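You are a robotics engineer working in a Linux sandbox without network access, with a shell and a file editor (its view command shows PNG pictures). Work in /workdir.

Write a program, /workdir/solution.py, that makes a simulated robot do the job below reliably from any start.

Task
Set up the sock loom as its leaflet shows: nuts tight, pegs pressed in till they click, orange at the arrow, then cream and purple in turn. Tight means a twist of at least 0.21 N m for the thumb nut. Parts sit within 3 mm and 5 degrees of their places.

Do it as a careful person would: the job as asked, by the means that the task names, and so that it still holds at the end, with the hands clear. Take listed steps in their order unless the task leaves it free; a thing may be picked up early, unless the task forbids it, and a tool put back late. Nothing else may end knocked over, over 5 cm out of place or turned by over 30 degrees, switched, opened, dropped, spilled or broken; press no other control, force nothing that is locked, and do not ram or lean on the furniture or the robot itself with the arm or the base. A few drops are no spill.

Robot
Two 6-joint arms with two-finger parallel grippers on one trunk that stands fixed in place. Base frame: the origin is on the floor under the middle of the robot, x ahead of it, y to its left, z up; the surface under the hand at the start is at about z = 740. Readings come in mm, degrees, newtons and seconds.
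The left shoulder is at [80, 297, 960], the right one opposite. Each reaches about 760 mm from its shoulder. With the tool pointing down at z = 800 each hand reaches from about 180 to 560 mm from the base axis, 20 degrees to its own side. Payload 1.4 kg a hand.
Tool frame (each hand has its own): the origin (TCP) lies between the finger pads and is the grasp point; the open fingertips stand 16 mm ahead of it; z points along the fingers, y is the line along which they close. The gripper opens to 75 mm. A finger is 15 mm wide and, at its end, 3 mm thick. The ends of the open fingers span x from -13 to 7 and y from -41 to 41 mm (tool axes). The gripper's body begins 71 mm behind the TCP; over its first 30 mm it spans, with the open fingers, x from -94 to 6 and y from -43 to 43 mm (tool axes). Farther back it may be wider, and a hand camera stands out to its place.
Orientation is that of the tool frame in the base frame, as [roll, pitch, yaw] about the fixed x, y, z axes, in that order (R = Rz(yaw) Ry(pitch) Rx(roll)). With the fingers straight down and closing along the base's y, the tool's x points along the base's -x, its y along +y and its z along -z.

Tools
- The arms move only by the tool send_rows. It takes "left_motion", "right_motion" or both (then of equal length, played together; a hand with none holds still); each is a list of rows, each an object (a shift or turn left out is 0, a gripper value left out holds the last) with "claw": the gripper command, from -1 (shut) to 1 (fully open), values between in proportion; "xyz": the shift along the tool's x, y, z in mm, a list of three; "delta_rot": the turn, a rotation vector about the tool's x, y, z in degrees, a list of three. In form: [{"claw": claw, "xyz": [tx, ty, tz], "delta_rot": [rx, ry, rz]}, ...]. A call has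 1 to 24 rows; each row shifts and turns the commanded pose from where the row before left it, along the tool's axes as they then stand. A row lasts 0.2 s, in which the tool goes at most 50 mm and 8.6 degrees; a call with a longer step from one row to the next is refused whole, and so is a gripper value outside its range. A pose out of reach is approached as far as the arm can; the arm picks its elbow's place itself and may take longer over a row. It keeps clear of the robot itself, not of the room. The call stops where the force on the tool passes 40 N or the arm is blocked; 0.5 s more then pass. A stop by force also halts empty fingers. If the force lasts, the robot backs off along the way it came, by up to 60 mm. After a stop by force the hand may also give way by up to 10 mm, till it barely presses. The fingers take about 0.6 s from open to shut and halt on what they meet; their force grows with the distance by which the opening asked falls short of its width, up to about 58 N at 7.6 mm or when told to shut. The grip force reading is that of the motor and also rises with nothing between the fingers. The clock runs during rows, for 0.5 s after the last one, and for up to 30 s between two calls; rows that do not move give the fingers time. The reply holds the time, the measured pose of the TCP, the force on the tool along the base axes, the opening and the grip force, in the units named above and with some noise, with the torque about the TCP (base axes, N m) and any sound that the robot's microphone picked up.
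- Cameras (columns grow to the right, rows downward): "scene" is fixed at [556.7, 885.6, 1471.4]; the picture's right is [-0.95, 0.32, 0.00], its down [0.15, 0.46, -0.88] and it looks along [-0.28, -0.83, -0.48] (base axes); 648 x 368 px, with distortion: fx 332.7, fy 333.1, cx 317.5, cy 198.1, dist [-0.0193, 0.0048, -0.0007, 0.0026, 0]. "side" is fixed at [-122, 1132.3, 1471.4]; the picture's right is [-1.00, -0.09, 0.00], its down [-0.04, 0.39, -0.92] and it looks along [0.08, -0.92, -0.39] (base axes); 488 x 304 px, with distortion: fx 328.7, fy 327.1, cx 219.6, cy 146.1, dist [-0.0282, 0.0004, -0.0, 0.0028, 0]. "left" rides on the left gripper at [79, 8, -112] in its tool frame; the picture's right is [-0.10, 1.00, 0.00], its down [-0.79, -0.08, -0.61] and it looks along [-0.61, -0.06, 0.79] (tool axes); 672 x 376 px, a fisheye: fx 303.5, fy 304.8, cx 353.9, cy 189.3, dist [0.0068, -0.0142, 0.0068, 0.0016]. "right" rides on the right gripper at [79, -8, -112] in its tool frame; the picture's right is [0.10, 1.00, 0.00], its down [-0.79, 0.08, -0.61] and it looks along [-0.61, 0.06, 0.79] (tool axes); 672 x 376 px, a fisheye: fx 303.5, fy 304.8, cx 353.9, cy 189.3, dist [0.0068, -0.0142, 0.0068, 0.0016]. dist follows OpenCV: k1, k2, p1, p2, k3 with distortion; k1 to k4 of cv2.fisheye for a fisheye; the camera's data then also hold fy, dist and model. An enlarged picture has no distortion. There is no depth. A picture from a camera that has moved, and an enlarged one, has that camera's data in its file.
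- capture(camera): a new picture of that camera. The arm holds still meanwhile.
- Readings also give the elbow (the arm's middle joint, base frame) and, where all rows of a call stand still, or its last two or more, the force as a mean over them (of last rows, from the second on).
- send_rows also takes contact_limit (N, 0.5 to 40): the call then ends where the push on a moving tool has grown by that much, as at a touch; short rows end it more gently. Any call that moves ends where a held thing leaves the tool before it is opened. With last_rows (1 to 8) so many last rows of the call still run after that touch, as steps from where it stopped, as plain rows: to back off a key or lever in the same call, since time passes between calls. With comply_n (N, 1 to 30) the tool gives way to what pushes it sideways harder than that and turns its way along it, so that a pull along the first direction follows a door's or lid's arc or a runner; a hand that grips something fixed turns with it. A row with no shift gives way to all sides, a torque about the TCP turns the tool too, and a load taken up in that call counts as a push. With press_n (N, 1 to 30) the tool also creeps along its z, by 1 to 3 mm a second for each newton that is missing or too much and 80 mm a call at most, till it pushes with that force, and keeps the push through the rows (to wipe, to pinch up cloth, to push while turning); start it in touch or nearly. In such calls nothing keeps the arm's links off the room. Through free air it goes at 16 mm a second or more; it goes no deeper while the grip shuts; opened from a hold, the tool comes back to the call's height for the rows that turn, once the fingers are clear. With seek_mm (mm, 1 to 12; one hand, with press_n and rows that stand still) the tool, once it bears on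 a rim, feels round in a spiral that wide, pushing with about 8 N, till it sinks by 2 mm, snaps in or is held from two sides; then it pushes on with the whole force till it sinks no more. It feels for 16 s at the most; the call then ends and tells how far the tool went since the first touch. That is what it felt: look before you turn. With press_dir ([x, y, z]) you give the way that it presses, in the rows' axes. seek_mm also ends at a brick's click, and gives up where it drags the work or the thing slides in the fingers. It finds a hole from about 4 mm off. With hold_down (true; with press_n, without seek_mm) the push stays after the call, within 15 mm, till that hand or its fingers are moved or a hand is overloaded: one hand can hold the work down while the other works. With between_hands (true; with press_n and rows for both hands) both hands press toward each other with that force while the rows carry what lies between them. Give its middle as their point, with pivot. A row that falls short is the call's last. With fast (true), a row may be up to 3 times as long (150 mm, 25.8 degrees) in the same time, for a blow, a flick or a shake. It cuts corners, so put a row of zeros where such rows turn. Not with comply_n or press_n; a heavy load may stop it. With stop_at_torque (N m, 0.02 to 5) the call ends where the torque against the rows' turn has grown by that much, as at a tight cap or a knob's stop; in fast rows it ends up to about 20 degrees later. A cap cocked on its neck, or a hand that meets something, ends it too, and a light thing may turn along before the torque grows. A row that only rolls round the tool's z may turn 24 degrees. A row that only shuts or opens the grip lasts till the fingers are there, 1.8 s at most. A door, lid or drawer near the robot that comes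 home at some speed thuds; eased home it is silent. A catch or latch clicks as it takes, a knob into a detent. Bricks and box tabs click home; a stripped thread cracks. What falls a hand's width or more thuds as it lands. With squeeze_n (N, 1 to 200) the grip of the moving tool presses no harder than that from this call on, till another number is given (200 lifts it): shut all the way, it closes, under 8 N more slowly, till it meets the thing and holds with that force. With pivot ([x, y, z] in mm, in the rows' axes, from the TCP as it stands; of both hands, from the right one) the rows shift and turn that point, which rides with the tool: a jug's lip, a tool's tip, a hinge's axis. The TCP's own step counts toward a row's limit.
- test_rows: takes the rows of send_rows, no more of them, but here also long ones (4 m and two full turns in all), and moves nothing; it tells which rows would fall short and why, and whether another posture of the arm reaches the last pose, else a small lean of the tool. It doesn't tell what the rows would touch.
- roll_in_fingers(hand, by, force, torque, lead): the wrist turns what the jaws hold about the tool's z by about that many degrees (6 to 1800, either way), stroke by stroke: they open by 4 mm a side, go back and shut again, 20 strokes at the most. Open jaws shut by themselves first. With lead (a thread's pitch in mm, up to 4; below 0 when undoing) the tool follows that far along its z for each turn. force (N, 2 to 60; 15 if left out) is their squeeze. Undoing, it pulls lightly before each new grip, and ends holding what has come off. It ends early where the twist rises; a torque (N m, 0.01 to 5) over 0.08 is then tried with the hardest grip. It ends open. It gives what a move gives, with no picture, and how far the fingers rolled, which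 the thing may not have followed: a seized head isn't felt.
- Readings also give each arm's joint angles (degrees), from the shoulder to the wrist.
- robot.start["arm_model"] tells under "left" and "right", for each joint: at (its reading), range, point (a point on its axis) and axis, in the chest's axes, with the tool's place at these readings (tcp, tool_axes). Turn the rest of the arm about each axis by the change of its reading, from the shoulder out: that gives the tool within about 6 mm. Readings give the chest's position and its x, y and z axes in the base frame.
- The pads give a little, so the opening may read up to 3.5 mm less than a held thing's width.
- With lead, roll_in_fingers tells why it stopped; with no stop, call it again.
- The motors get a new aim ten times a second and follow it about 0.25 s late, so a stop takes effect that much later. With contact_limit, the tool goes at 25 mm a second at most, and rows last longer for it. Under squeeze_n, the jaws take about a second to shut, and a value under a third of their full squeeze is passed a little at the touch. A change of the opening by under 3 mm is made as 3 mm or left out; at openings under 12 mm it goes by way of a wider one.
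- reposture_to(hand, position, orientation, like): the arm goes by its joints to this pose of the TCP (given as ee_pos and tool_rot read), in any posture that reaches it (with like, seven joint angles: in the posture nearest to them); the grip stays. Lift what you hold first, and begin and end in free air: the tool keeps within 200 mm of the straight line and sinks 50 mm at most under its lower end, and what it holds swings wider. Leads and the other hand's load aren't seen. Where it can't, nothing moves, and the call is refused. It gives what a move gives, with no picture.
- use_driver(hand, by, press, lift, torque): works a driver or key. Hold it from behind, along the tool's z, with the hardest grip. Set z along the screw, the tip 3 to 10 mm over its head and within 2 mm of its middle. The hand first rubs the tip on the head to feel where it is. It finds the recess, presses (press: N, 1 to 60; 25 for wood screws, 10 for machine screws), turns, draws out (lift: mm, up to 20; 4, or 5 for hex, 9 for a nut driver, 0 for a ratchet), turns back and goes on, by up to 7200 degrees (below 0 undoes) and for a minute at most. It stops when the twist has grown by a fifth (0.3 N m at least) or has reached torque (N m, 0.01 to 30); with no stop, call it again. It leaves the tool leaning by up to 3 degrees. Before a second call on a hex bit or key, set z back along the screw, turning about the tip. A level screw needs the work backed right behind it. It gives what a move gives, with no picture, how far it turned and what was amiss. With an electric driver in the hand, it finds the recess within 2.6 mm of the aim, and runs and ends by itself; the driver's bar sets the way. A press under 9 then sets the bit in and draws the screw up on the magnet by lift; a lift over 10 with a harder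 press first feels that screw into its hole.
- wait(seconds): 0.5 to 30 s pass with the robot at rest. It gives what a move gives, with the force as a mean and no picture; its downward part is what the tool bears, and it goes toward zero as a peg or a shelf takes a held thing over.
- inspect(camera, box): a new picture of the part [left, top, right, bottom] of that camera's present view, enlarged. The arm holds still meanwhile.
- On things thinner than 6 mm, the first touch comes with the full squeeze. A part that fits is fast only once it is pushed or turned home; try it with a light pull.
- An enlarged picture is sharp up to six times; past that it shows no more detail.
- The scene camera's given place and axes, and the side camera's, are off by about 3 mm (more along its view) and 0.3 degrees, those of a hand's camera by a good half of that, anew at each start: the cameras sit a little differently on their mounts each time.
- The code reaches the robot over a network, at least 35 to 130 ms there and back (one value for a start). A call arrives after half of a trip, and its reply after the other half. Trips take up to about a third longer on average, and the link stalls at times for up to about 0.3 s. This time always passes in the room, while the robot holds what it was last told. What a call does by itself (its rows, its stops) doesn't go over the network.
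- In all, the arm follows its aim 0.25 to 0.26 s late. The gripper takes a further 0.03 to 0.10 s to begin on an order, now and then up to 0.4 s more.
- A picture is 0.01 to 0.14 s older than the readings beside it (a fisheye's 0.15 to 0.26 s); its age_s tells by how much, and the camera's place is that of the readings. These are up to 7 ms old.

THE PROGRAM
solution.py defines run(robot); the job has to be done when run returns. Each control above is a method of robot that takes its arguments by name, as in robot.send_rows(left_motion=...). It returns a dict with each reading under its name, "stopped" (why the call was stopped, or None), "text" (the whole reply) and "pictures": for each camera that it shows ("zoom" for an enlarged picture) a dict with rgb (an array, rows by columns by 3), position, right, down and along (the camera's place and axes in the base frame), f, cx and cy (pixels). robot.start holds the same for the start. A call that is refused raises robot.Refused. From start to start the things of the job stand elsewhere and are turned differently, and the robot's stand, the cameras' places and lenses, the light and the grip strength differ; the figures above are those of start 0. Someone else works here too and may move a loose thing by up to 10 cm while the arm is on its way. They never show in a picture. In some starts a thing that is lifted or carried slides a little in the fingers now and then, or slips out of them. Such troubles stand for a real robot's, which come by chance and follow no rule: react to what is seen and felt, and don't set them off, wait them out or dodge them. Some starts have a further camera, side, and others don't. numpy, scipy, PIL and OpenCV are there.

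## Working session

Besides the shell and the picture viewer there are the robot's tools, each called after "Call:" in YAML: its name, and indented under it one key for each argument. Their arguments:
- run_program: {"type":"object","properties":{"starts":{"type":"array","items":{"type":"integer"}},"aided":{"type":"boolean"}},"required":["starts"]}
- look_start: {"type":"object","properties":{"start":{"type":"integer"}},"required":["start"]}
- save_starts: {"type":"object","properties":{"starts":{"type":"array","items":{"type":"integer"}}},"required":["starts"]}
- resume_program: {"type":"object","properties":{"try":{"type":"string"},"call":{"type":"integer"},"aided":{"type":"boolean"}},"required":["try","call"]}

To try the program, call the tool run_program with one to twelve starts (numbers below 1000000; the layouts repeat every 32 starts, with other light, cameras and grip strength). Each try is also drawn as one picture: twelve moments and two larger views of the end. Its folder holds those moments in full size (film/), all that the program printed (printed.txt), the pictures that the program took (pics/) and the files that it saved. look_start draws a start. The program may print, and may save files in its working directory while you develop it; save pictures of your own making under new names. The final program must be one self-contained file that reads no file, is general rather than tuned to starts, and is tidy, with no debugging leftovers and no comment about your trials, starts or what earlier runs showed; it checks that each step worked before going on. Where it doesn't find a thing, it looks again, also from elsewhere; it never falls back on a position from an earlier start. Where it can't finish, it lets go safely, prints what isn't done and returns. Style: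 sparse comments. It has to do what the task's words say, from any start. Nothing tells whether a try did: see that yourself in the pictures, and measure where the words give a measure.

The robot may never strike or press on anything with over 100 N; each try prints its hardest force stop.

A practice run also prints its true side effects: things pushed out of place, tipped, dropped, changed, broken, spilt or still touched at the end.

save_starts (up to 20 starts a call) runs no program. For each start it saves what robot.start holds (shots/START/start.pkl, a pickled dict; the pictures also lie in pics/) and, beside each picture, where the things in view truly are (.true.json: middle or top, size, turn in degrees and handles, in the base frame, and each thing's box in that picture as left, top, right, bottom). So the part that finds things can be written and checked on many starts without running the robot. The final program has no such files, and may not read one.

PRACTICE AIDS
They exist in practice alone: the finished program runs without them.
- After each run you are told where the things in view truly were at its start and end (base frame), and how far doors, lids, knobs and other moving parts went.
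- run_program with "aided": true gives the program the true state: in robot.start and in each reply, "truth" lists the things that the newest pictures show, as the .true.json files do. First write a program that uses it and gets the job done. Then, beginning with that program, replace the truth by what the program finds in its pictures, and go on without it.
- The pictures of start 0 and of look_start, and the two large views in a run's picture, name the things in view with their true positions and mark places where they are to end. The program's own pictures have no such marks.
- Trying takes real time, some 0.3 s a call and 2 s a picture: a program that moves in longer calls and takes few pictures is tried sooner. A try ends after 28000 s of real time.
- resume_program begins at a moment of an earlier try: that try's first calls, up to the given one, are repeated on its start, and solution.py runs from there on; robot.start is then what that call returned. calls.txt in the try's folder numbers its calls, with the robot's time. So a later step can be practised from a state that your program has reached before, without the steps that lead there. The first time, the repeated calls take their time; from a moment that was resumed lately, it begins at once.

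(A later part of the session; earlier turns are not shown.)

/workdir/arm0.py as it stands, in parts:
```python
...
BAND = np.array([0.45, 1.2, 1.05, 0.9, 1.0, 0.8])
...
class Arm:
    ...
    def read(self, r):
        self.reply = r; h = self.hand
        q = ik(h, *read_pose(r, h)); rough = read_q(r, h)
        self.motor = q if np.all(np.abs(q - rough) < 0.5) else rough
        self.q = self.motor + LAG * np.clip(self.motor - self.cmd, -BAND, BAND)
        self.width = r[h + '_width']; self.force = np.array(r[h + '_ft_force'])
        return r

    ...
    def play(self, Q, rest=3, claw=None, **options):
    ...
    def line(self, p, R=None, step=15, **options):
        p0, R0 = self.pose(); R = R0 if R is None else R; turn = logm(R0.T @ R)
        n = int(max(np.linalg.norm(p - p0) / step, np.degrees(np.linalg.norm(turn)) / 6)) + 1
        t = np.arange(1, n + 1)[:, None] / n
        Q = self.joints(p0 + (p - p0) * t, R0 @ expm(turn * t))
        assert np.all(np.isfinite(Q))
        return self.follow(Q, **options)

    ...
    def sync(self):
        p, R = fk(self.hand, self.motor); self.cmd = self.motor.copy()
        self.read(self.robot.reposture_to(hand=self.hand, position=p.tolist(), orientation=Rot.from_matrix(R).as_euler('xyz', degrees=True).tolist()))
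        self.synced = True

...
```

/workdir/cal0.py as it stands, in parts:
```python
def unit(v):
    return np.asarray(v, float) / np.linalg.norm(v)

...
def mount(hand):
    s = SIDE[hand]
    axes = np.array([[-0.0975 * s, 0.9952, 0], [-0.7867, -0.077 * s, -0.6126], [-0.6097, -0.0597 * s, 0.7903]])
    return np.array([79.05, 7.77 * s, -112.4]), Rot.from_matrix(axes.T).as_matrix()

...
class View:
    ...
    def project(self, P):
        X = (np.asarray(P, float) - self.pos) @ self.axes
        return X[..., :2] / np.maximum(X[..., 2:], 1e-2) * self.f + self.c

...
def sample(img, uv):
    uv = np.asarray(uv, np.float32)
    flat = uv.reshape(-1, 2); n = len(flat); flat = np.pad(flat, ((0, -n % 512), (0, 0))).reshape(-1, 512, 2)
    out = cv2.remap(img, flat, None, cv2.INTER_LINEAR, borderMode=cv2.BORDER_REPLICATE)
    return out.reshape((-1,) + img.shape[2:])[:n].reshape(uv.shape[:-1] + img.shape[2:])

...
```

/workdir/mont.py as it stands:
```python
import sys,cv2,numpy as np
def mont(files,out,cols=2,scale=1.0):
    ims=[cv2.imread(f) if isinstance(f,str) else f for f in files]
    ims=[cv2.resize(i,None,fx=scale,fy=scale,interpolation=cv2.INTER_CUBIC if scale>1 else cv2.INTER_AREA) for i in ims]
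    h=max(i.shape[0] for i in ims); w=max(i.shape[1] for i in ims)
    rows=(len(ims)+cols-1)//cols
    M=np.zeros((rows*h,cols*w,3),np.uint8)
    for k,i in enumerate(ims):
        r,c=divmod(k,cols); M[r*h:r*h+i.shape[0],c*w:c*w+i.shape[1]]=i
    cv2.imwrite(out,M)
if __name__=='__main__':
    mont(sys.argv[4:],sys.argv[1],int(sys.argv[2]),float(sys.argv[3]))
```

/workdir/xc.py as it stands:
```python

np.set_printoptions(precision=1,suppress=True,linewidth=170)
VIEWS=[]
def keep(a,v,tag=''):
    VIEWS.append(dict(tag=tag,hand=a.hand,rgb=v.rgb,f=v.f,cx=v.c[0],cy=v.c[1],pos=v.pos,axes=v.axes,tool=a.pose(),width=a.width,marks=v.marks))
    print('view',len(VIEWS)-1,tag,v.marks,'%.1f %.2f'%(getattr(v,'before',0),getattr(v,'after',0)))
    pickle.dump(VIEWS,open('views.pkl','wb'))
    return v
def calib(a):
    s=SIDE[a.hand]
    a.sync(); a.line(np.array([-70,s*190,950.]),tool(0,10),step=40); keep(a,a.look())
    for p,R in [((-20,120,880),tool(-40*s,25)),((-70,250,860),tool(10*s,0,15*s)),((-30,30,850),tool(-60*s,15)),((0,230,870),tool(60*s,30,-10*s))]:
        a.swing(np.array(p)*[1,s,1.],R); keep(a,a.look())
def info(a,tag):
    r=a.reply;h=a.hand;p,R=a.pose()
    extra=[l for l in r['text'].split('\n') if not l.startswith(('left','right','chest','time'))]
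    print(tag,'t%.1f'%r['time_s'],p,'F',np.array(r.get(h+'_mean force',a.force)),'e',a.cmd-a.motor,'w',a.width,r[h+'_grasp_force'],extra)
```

View /workdir/v/b.png

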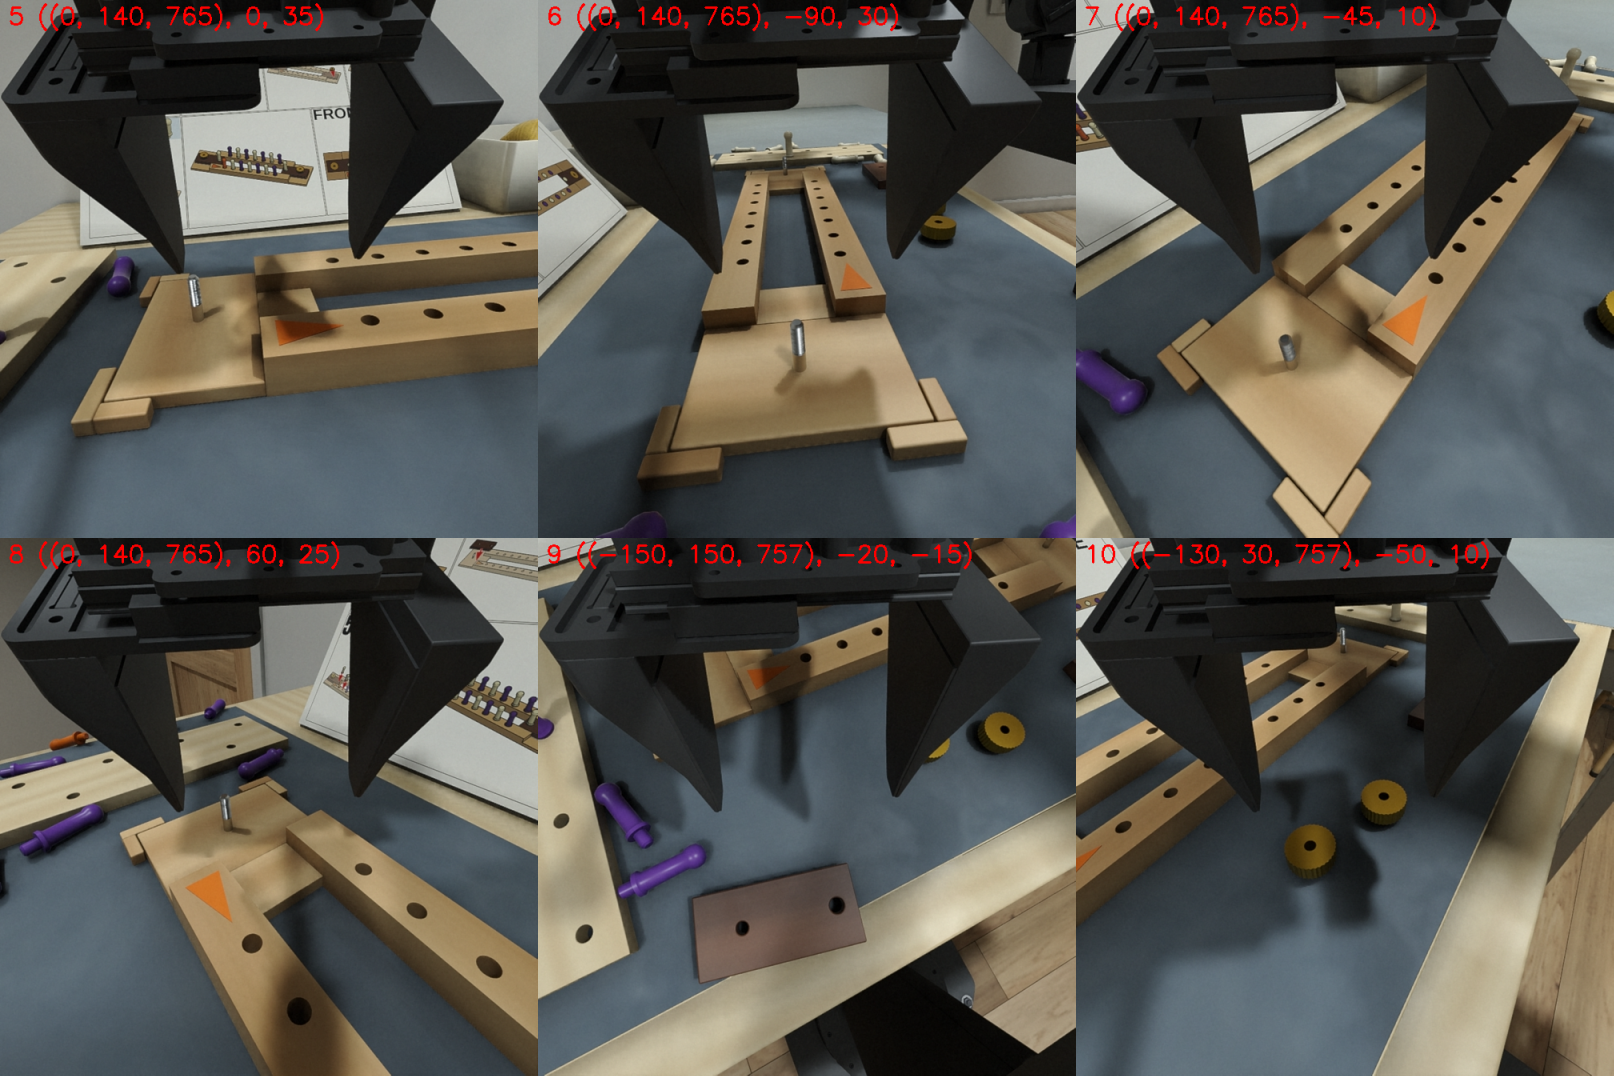

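View /workdir/v/a.png

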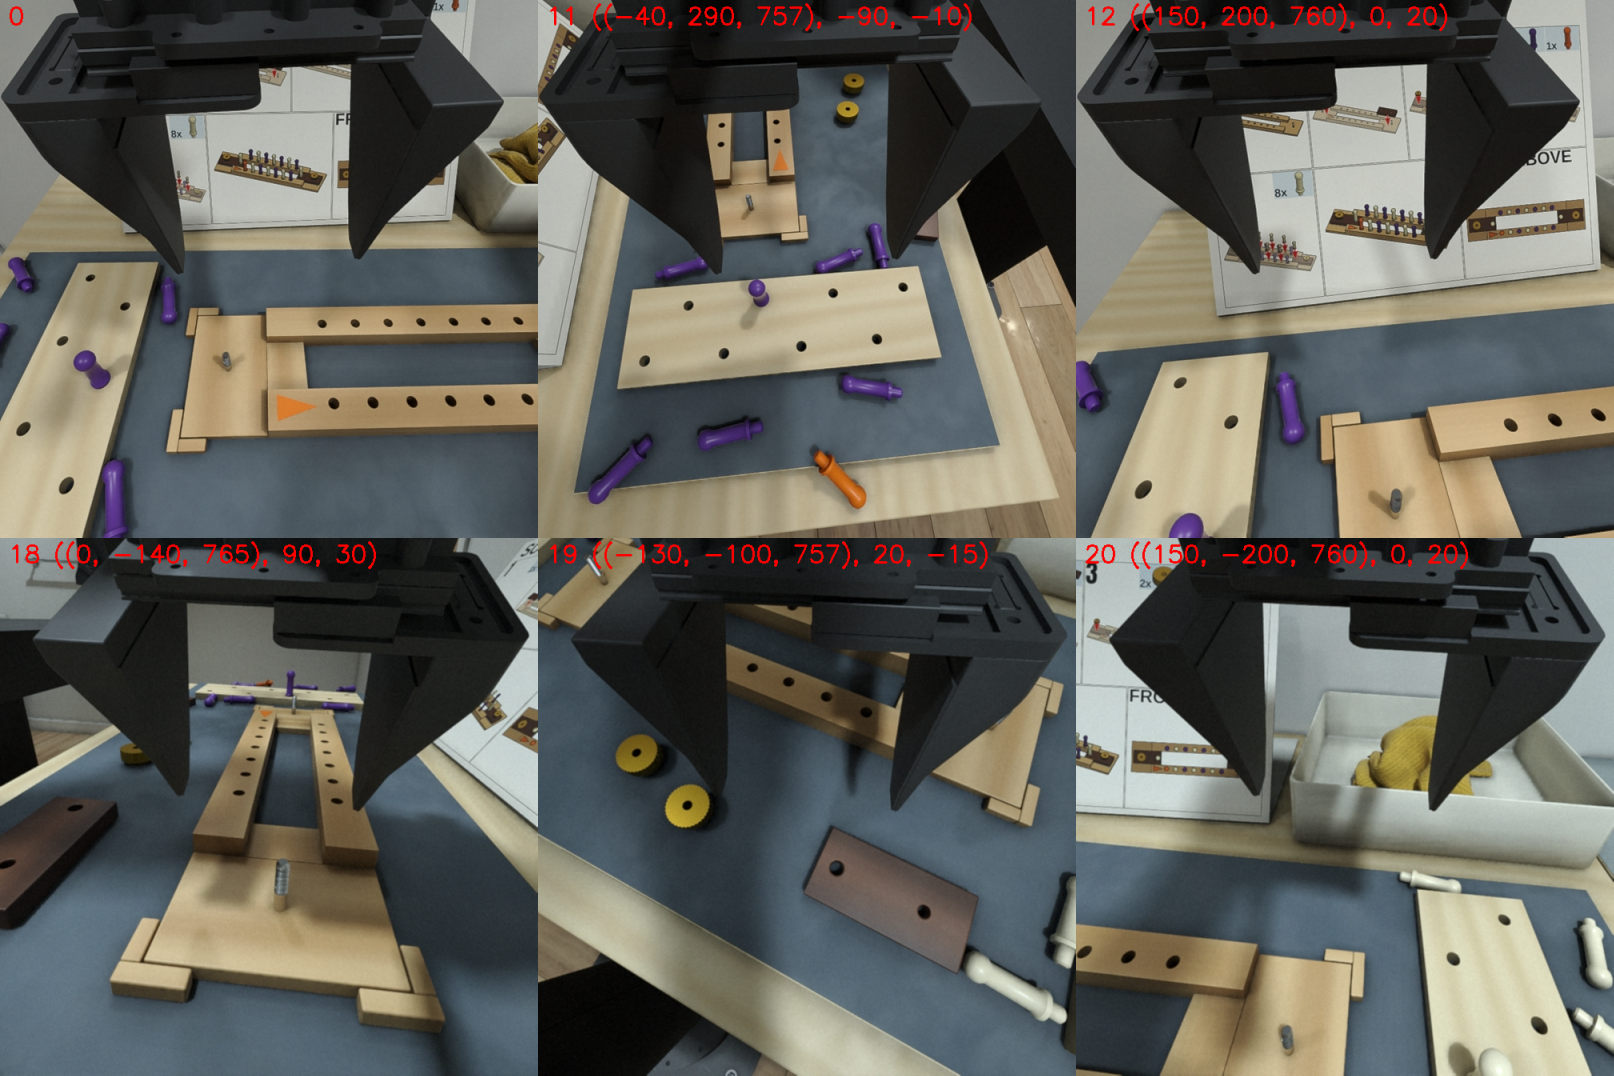

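```bash
cd /workdir && cat > ortho.py <<'E'
exec(open('kin.py').read()+open('cal0.py').read())
def load(run): return pickle.load(open(f'runs/{run}/views.pkl','rb'))
def plane(d,o,e1,e2,r1,r2,s=4,grid=10):
    v=View(d,d['pos'],d['axes'])
    A,B=np.meshgrid(np.arange(r1[0],r1[1],1/s),np.arange(r2[1],r2[0],-1/s))
    P=np.array(o,float)+A[...,None]*np.array(e1,float)+B[...,None]*np.array(e2,float)
    im=sample(v.rgb,v.project(P))[...,::-1].copy(); ov=im.copy()
    for a in range(int(np.ceil(r1[0]/grid))*grid,r1[1],grid):
        x=int((a-r1[0])*s); cv2.line(ov,(x,0),(x,im.shape[0]),(0,255,0),1)
    for b in range(int(np.ceil(r2[0]/grid))*grid,r2[1],grid):
        y=int((r2[1]-b)*s); cv2.line(ov,(0,y),(im.shape[1],y),(0,255,0),1)
    im=cv2.addWeighted(im,.75,ov,.25,0)
    for a in range(int(np.ceil(r1[0]/grid/2))*grid*2,r1[1],grid*2): cv2.putText(im,str(a),(int((a-r1[0])*s)+1,12),0,.4,(0,255,255))
    for b in range(int(np.ceil(r2[0]/grid/2))*grid*2,r2[1],grid*2): cv2.putText(im,str(b),(1,int((r2[1]-b)*s)-2),0,.4,(0,255,255))
    return im
E
cat > g1.py <<'E'
exec(open('ortho.py').read())
from mont import mont
V=load('010_start0')
ims=[plane(V[i],(0,0,z),(1,0,0),(0,1,0),(-65,65),(90,220)) for i,z in [(7,761),(6,761),(8,773)]]
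ims+=[plane(V[5],(0,0,0),(0,1,0),(0,0,1),(130,195),(740,805),8,5),plane(V[5],(-44,0,0),(0,1,0),(0,0,1),(90,220),(700,830)),plane(V[9],(0,0,763),(1,0,0),(0,1,0),(-248,-118),(110,240))]
mont(ims,'v/a.png',3,1)
E
python3 g1.py
```

```text
(no output)
```

View /workdir/v/a.png

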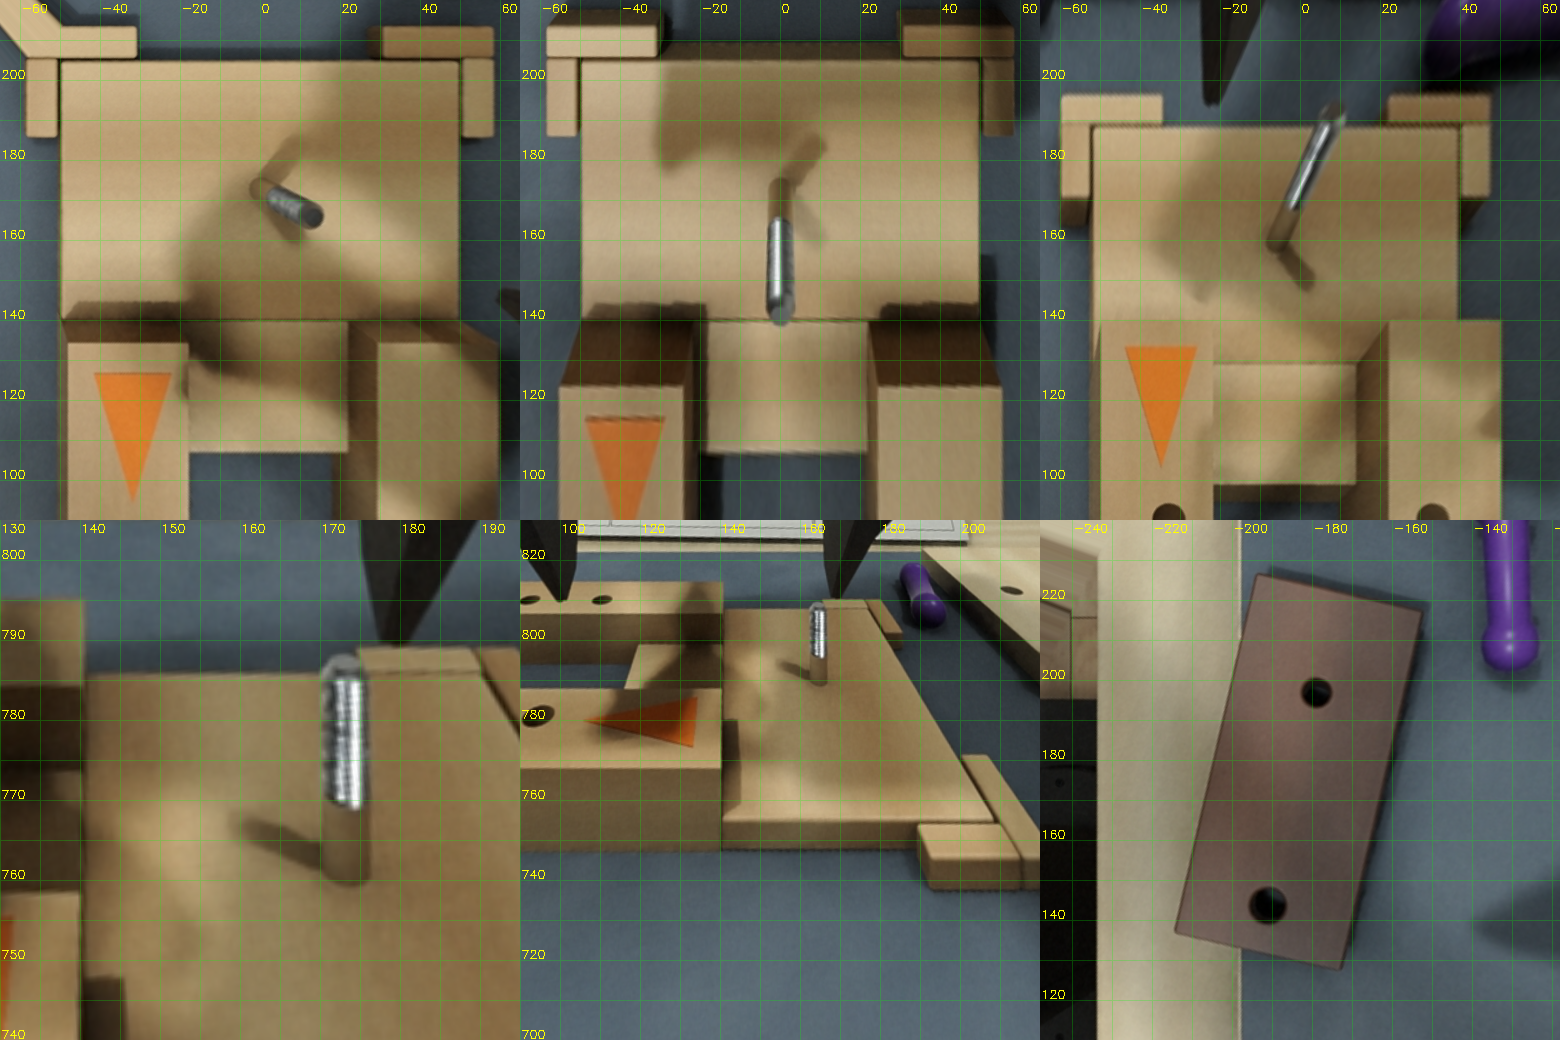

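```bash
cd /workdir
cat > x6.py <<'E'
def run(robot):
    np.set_printoptions(precision=2,suppress=True,linewidth=170)
    a=Arm(robot,'left'); a.sync()
    c=np.array([30,45,70,50,90,0.]); a.play([c]); rng=np.random.default_rng(1)
    way=np.array([1,1,1,-1,1,1.]); out={}
    def test(name,path,rest,n=10):
        E=[]
        for k in range(n):
            t=c+rng.uniform(-.5,.5,6); a.play([t+p for p in path],rest=rest); E.append(a.motor-t)
        E=np.array(E); out[name]=E; print(name,'mean',E.mean(0),'sd',E.std(0))
    B=BAND*way
    test('back3 fast',[-3*B,-3*B,-3*B,0*B],3)
    test('back3 slow',[-3*B,-3*B,-3*B,-2*B,-B,0*B],3)
    test('back5 ',[-5*B,-5*B,-5*B,-2.5*B,0*B],3)
    test('dither',[B*s*m for m in (2.2,1.8,1.5,1.3,1.1,.9) for s in (-1,1)]+[0*B],2)
    test('dither2',[B*s*m for m in (2.,1.6,1.3,1.) for s in (-1,-1,1,1)]+[0*B],2)
    a.play([c-3*B]);a.play([c]);
    for k in range(14):
        a.play([c+0.07*way*(k+1)],rest=1); print('creep',(a.motor-c)*way)
    for amp in (1.0,1.1,1.2,1.3,1.4,1.5,1.6,1.8,2.0):
        m=a.motor.copy(); a.play([m+0.3*B],rest=1); a.play([m+amp*B,m+0.3*B],rest=2); print('pulse',amp,(a.motor-m)*way)
E
cat kin.py cal0.py arm0.py xc.py x6.py > solution.py
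```

```text
(no output)
```

Call:
run_program:
  starts: [0,35]

```text
start 0: the program ran to its end; ended at 216 s after 86 calls; force stops 0; side effects: none; picture: runs/011_start0/film.png
truly, at the start (base frame, mm): loom bridge middle [257.0, 87.0, 757.0], turned 77.0 degrees; loom bridge middle [305.0, -237.0, 757.0], turned -90.0 degrees; thumb nut middle [315.0, -50.0, 758.0], turned -90.0 degrees; thumb nut middle [299.0, -102.0, 758.0], turned 110.0 degrees; loom peg middle [375.0, 328.0, 754.0], turned 88.0 degrees; loom peg middle [421.0, -482.0, 758.0], turned 11.0 degrees; loom peg middle [309.0, 139.0, 758.0], turned -177.0 degrees; loom peg middle [290.0, -312.0, 758.0], turned 176.0 degrees; loom peg middle [340.0, 268.0, 758.0], turned 76.0 degrees; loom peg middle [310.0, -447.0, 758.0], turned -99.0 degrees; loom peg middle [352.0, 151.0, 758.0], turned 109.0 degrees; loom peg middle [338.0, -336.0, 758.0], turned -95.0 degrees; loom peg middle [431.0, 185.0, 779.0], turned -90.0 degrees; loom peg middle [431.0, -365.0, 779.0], turned -90.0 degrees; loom peg middle [459.0, 291.0, 758.0], turned 96.0 degrees; loom peg middle [460.0, -458.0, 758.0], turned 142.0 degrees
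truly, at the end (base frame, mm): loom bridge middle [257.0, 87.0, 757.0], turned 77.0 degrees; loom bridge middle [305.0, -237.0, 757.0], turned -90.0 degrees; thumb nut middle [315.0, -50.0, 758.0], turned -90.0 degrees; thumb nut middle [299.0, -102.0, 758.0], turned 110.0 degrees; loom peg middle [375.0, 328.0, 754.0], turned 88.0 degrees; loom peg middle [421.0, -482.0, 758.0], turned 11.0 degrees; loom peg middle [309.0, 139.0, 758.0], turned -177.0 degrees; loom peg middle [290.0, -312.0, 758.0], turned 176.0 degrees; loom peg middle [340.0, 268.0, 758.0], turned 76.0 degrees; loom peg middle [310.0, -447.0, 758.0], turned -99.0 degrees; loom peg middle [352.0, 151.0, 758.0], turned 109.0 degrees; loom peg middle [338.0, -336.0, 758.0], turned -95.0 degrees; loom peg middle [431.0, 185.0, 779.0], turned -90.0 degrees; loom peg middle [431.0, -365.0, 779.0], turned -90.0 degrees; loom peg middle [459.0, 291.0, 758.0], turned 96.0 degrees; loom peg middle [460.0, -458.0, 758.0], turned 142.0 degrees
back3 fast mean [-0.29 -1.48 -0.49  0.63 -0.73 -0.6 ] sd [0.09 0.21 0.27 0.2  0.19 0.18]
back3 slow mean [-0.39 -1.46 -0.55  0.57 -0.81 -0.54] sd [0.05 0.14 0.16 0.16 0.13 0.09]
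back5  mean [-0.16 -1.02 -0.07  0.58 -0.73 -0.55] sd [0.08 0.18 0.32 0.27 0.15 0.11]
dither mean [ 0.15  0.23  0.49 -0.17  0.09  0.1 ] sd [0.07 0.16 0.21 0.15 0.08 0.05]
dither2 mean [ 0.12  0.05  0.61 -0.24  0.1   0.13] sd [0.07 0.16 0.28 0.16 0.08 0.07]
creep [-0.26 -1.4  -0.51 -0.72 -0.73 -0.45]
creep [-0.23 -1.37 -0.31 -0.38 -0.69 -0.32]
creep [-0.24 -1.37 -0.14 -0.22 -0.69 -0.32]
creep [-0.22 -1.32 -0.08 -0.1  -0.69 -0.3 ]
creep [-0.21 -1.12 -0.03 -0.05 -0.56 -0.2 ]
creep [-0.08 -1.1  -0.06 -0.06 -0.55 -0.17]
creep [-0.06 -1.1  -0.01 -0.01 -0.54 -0.15]
creep [ 0.05 -1.05  0.1   0.16 -0.51 -0.05]
creep [ 0.07 -1.07  0.35  0.38 -0.51 -0.03]
creep [ 0.14 -0.92  0.4   0.38 -0.36  0.13]
creep [ 0.22 -0.83  0.28  0.25 -0.34  0.21]
creep [ 0.25 -0.88  0.84  0.66 -0.33  0.24]
creep [ 0.26 -0.86  0.85  0.69 -0.33  0.25]
creep [ 0.67 -0.39  0.87  0.68  0.22  0.46]
pulse 1.0 [ 0.03 -0.    0.25  0.15  0.01  0.03]
pulse 1.1 [-0.01 -0.01  0.27  0.26 -0.   -0.01]
pulse 1.2 [0.04 0.06 0.27 0.13 0.01 0.04]
pulse 1.3 [0.04 0.04 0.43 0.27 0.03 0.14]
pulse 1.4 [ 0.03 -0.01  0.57  0.36  0.01  0.03]
pulse 1.5 [-0.01 -0.06  0.71  0.55 -0.   -0.  ]
pulse 1.6 [0.   0.   0.62 0.42 0.12 0.1 ]
pulse 1.8 [0.07 0.02 0.74 0.46 0.24 0.16]
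pulse 2.0 [0.12 0.11 0.96 0.56 0.29 0.41]

start 35: the program ran to its end; ended at 211 s after 86 calls; force stops 0; side effects: none; picture: runs/011_start35/film.png
truly, at the start (base frame, mm): loom bridge middle [328.0, 120.0, 753.0], turned 93.0 degrees; loom bridge middle [411.0, -373.0, 757.0], turned 25.0 degrees; thumb nut middle [448.0, -139.0, 758.0], turned 80.0 degrees; thumb nut middle [446.0, -234.0, 758.0], turned -163.0 degrees; loom peg middle [523.0, 211.0, 758.0], turned 56.0 degrees; loom peg middle [506.0, -610.0, 753.0], turned -167.0 degrees; loom peg middle [395.0, 85.0, 779.0], turned -90.0 degrees; loom peg middle [410.0, -435.0, 758.0], turned -91.0 degrees; loom peg middle [450.0, 228.0, 754.0], turned 156.0 degrees; loom peg middle [415.0, -550.0, 758.0], turned -118.0 degrees; loom peg middle [463.0, 85.0, 779.0], turned -90.0 degrees; loom peg middle [463.0, -465.0, 779.0], turned -90.0 degrees; loom peg middle [481.0, 52.0, 758.0], turned -105.0 degrees; loom peg middle [551.0, -432.0, 758.0], turned -100.0 degrees; loom peg middle [557.0, 189.0, 758.0], turned -171.0 degrees; loom peg middle [565.0, -510.0, 779.0], turned -90.0 degrees
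truly, at the end (base frame, mm): loom bridge middle [328.0, 120.0, 753.0], turned 93.0 degrees; loom bridge middle [411.0, -373.0, 757.0], turned 25.0 degrees; thumb nut middle [448.0, -139.0, 758.0], turned 80.0 degrees; thumb nut middle [446.0, -234.0, 758.0], turned -163.0 degrees; loom peg middle [523.0, 211.0, 758.0], turned 56.0 degrees; loom peg middle [506.0, -610.0, 753.0], turned -167.0 degrees; loom peg middle [395.0, 85.0, 779.0], turned -90.0 degrees; loom peg middle [410.0, -435.0, 758.0], turned -91.0 degrees; loom peg middle [450.0, 228.0, 754.0], turned 156.0 degrees; loom peg middle [415.0, -550.0, 758.0], turned -118.0 degrees; loom peg middle [463.0, 85.0, 779.0], turned -90.0 degrees; loom peg middle [463.0, -465.0, 779.0], turned -90.0 degrees; loom peg middle [481.0, 52.0, 758.0], turned -105.0 degrees; loom peg middle [551.0, -432.0, 758.0], turned -100.0 degrees; loom peg middle [557.0, 189.0, 758.0], turned -171.0 degrees; loom peg middle [565.0, -510.0, 779.0], turned -90.0 degrees
back3 fast mean [-0.42 -1.27 -0.96  0.88 -0.68 -0.71] sd [0.13 0.27 0.42 0.23 0.1  0.17]
back3 slow mean [-0.36 -1.46 -0.47  0.55 -0.77 -0.58] sd [0.11 0.16 0.31 0.26 0.09 0.08]
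back5  mean [-0.14 -0.84 -0.36  0.51 -0.71 -0.59] sd [0.09 0.36 0.78 0.55 0.13 0.14]
dither mean [ 0.15  0.06  0.76 -0.31  0.09  0.12] sd [0.07 0.22 0.18 0.12 0.08 0.11]
dither2 mean [ 0.1   0.18  0.68 -0.31  0.08  0.09] sd [0.06 0.27 0.42 0.28 0.07 0.1 ]
creep [-0.33 -1.52 -0.45 -0.18 -0.62 -0.41]
creep [-0.29 -1.55  0.09  0.13 -0.61 -0.37]
creep [-0.26 -1.52  0.18  0.25 -0.6  -0.35]
creep [-0.04 -1.15  0.19  0.34 -0.17 -0.23]
creep [ 0.13 -1.15  0.21  0.36 -0.12 -0.07]
creep [ 0.16 -1.06  0.06  0.2  -0.11 -0.04]
creep [ 0.19 -1.07  0.12  0.26 -0.1  -0.01]
creep [ 0.2  -1.1   0.23  0.33 -0.1   0.  ]
creep [ 0.25 -1.1   0.3   0.6  -0.09  0.05]
creep [ 0.33 -1.05  0.52  0.66 -0.04  0.22]
creep [ 0.59 -0.87  0.62  0.75  0.31  0.38]
creep [ 0.58 -0.88  0.68  0.8   0.31  0.37]
creep [ 0.6  -0.8   0.55  0.65  0.31  0.39]
creep [ 0.61 -0.82  0.65  0.83  0.31  0.4 ]
pulse 1.0 [ 0.01 -0.06  0.82  0.46  0.    0.01]
pulse 1.1 [-0.    0.01  0.72  0.73  0.1  -0.  ]
pulse 1.2 [0.03 0.05 0.25 0.29 0.11 0.03]
pulse 1.3 [-0.06  0.01  0.17  0.29  0.18 -0.06]
pulse 1.4 [0.1  0.01 0.16 0.18 0.13 0.1 ]
pulse 1.5 [ 0.06  0.04  0.66  0.5   0.19 -0.04]
pulse 1.6 [0.12 0.07 0.17 0.14 0.23 0.11]
pulse 1.8 [0.27 0.09 0.39 0.46 0.2  0.36]
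pulse 2.0 [0.23 0.31 0.06 0.26 0.38 0.31]
```

```bash
cd /workdir && cat > g2.py <<'E'
exec(open('ortho.py').read())
from mont import mont
V=load('009_start0')
d=V[7];o=np.array([-9,275,753.]);e=unit(np.cross([0,0,1],d['pos']-o));print(d['f'],d['pos'])
ims=[plane(d,o,e,(0,0,1),(-14,14),(0,56),16,2)]
d=V[11];p,R=d['tool'];u=np.array([np.sin(np.radians(58)),0,np.cos(np.radians(58))]);o=p+R@(np.array([-2,0,7.])+45*u);e=unit(np.cross(R@u,d['pos']-o))
ims+=[plane(d,o,e,-R@u,(-14,14),(-3,53),16,2)]
V=load('010_start0');ims+=[plane(V[9],(0,0,758),(0,1,0),(1,0,0),(195,262),(-145,-89),16,2)[:,:670]]
cv2.imwrite('v/a.png',np.hstack(ims))
E
python3 g2.py; python3 - <<'E'
import json
for t in json.load(open('/workdir/shots/0/pics/000_scene.true.json'))['things'][:6]: print(t)
E
```

```text
1401.8 [-152.17328506  295.38620132  791.64602024]
{'name': 'loom bridge', 'centre': [257.0, 87.0, 757.0], 'size': [92.0, 43.0, 12.0], 'yaw': 77.0, 'tilt': 0, 'foot_top_z': [751.0, 763.0], 'box': [317, 255, 333, 276]}
{'name': 'loom bridge', 'centre': [305.0, -237.0, 757.0], 'size': [92.0, 43.0, 12.0], 'yaw': -90.0, 'tilt': 0, 'foot_top_z': [751.0, 763.0], 'box': [278, 209, 294, 225]}
{'name': 'thumb nut', 'centre': [315.0, -50.0, 758.0], 'size': [28.0, 28.0, 15.0], 'yaw': -90.0, 'tilt': 0, 'foot_top_z': [751.0, 766.0], 'box': [292, 240, 300, 247]}
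{'name': 'thumb nut', 'centre': [299.0, -102.0, 758.0], 'size': [28.0, 28.0, 15.0], 'yaw': 110.0, 'tilt': 0, 'foot_top_z': [751.0, 766.0], 'box': [293, 231, 300, 238]}
{'name': 'loom peg', 'centre': [375.0, 328.0, 754.0], 'size': [15.0, 15.0, 52.0], 'yaw': 88.0, 'tilt': 109, 'foot_top_z': [736.0, 771.0], 'box': [305, 326, 323, 341]}
{'name': 'loom peg', 'centre': [421.0, -482.0, 758.0], 'size': [15.0, 15.0, 52.0], 'yaw': 11.0, 'tilt': 90, 'foot_top_z': [749.0, 767.0]}
```

View /workdir/v/a.png

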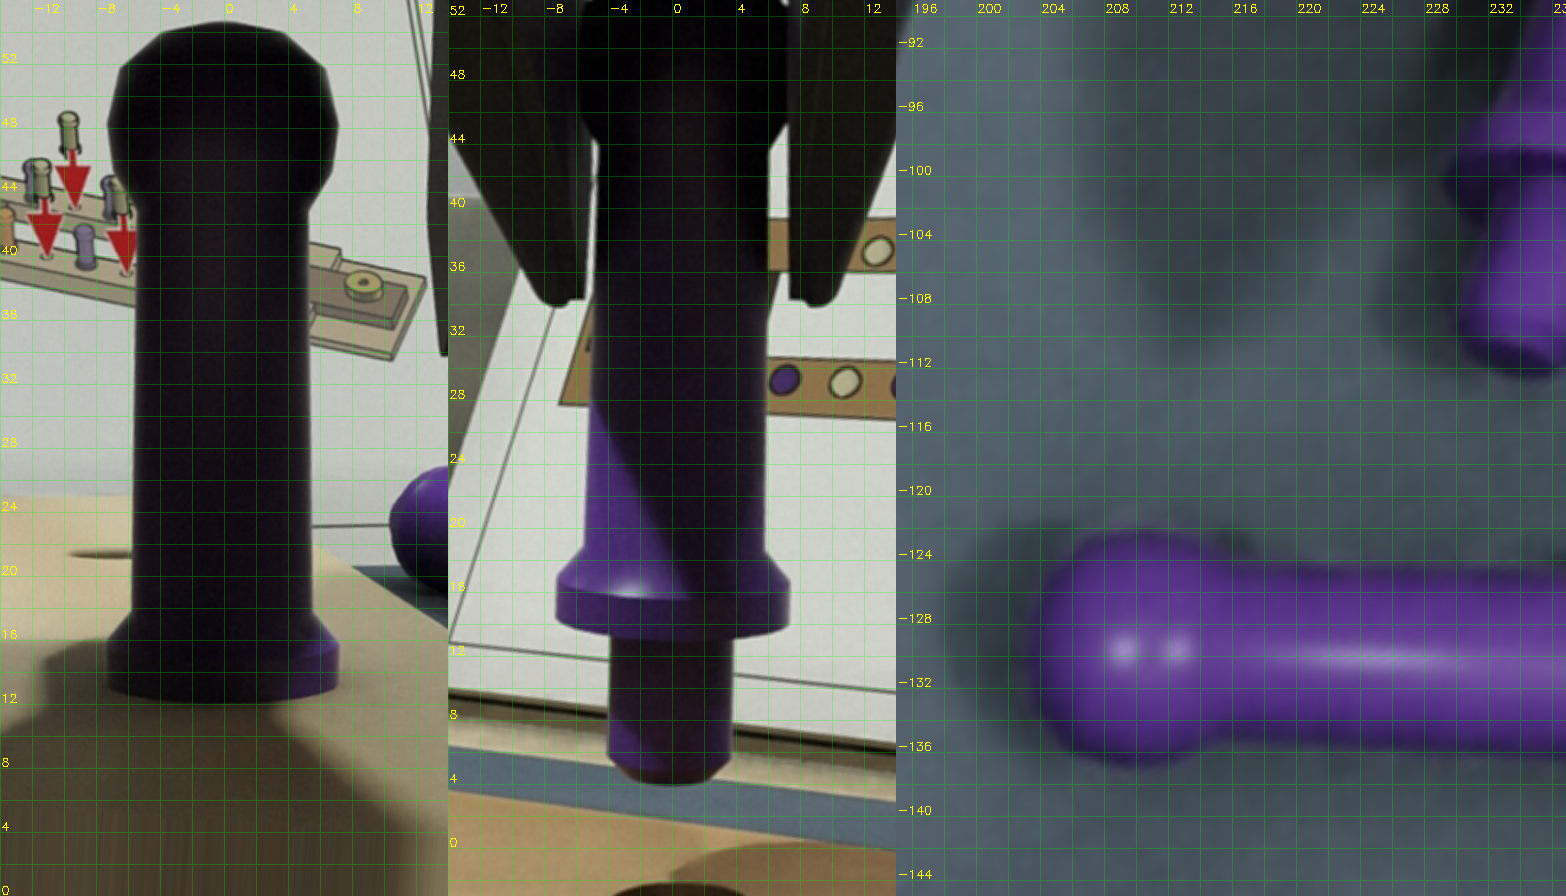

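```bash
cd /workdir && cat > g3.py <<'E'
exec(open('ortho.py').read())
from mont import mont
V=load('010_start0')
ims=[plane(V[11],(0,0,751),(0,1,0),(1,0,0),(170,490),(-260,200),1.6,10)]
ims+=[plane(V[12],(0,0,740),(0,1,0),(1,0,0),(20,340),(-60,400),1.6,10)]
ims+=[plane(V[20],(0,0,740),(0,1,0),(1,0,0),(-420,-20),(-60,400),1.6,10)]
cv2.imwrite('v/a.png',np.hstack(ims))
import glob
ims=[cv2.imread(f'shots/{s}/pics/000_scene.png')[120:368,60:480] for s in (0,3,6,9,12,5,13,15)]
mont(ims,'v/b.png',4,0.95)
E
python3 g3.py
```

```text
(no output)
```

View /workdir/v/a.png

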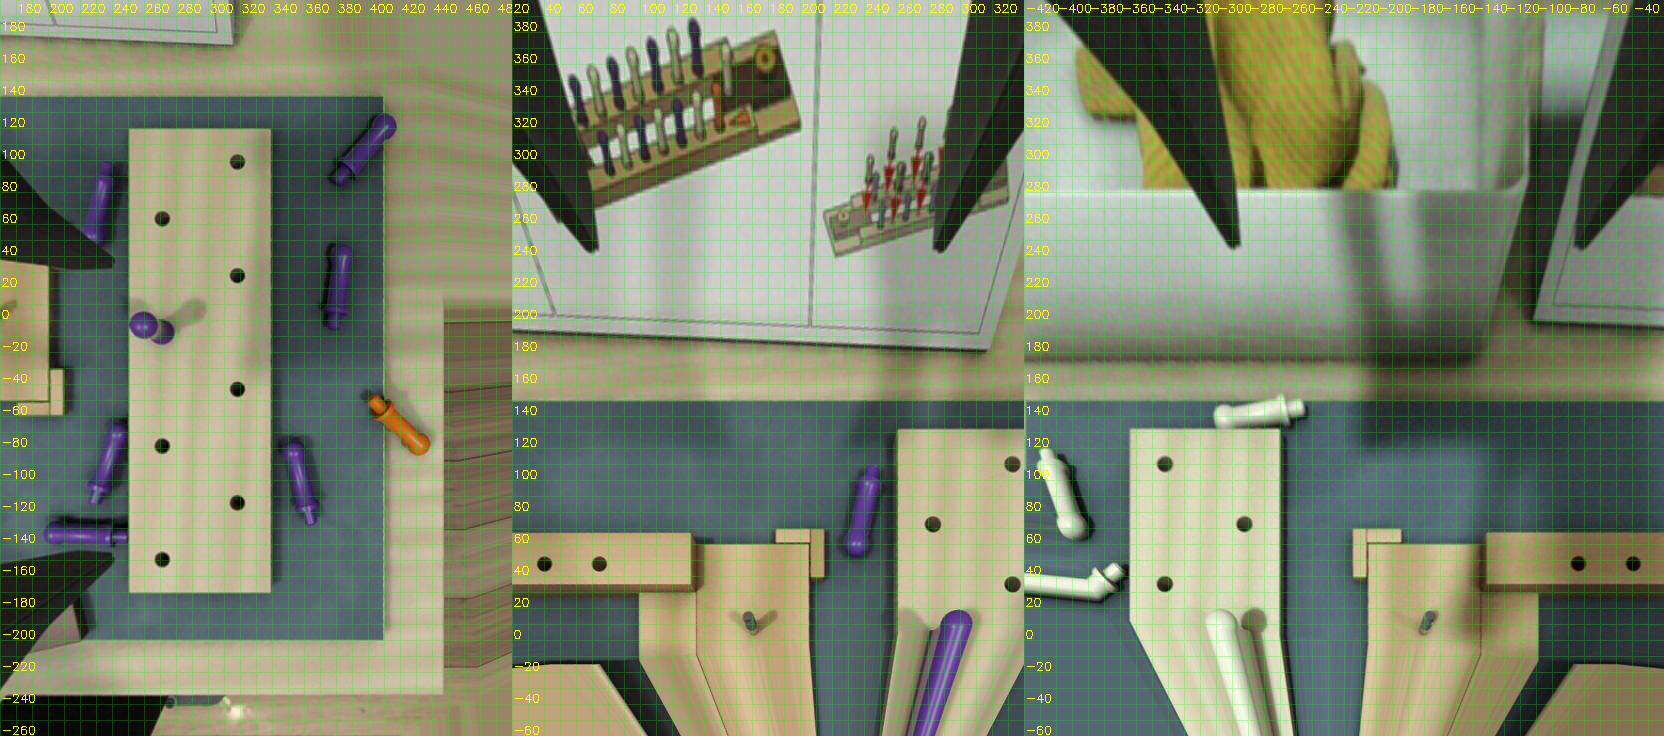

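View /workdir/v/b.png

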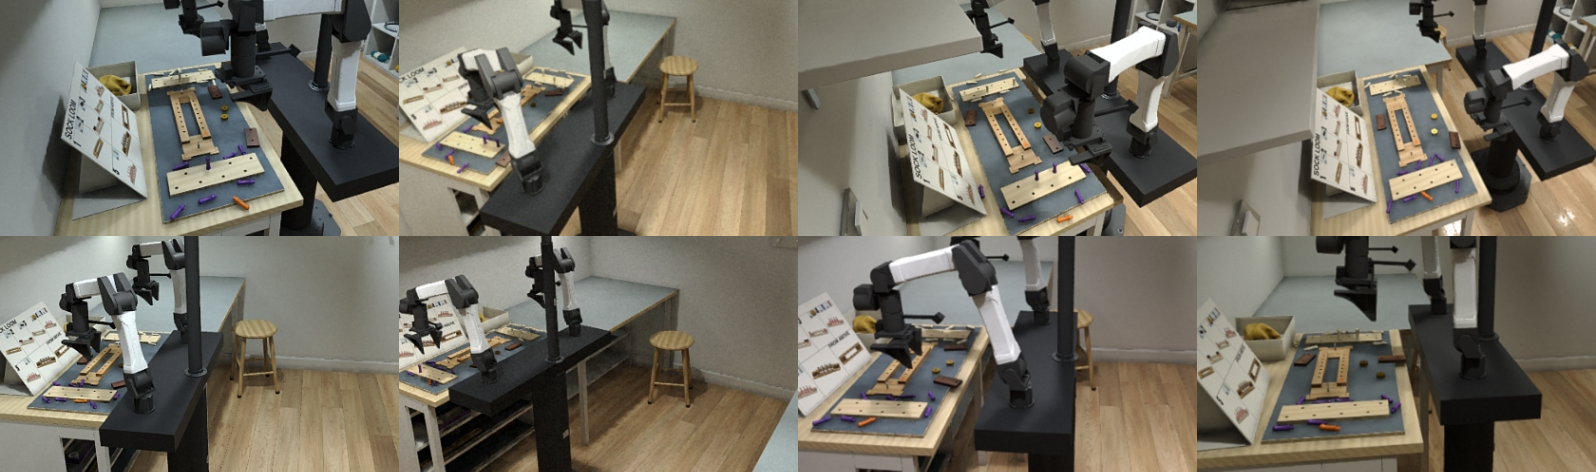

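```bash
cd /workdir && cat > g4.py <<'E'
exec(open('ortho.py').read())
V=load('010_start0')
d=dict(V[12]);d['pos'],d['axes']=mount('left');d['rgb']=(255*(d['rgb']/255.)**.6).astype(np.uint8)
ims=[plane(d,(6,0,0),(0,1,0),(0,0,-1),(-90,90),(-25,85),5,10)]
s=pickle.load(open('shots/9/start.pkl','rb'))['pictures']['scene']
d=dict(s);d['pos']=np.array(s['position']);d['axes']=np.array([s['right'],s['down'],s['along']]).T;print(d['pos'])
ims+=[plane(d,(0,0,893),(1,0,0),(0,1,0),(-200,300),(-50,500),1,25)]
cv2.imwrite('v/a.png',np.hstack(ims))
E
python3 g4.py
```

```text
[ 677.6  777.8 1717. ]
```

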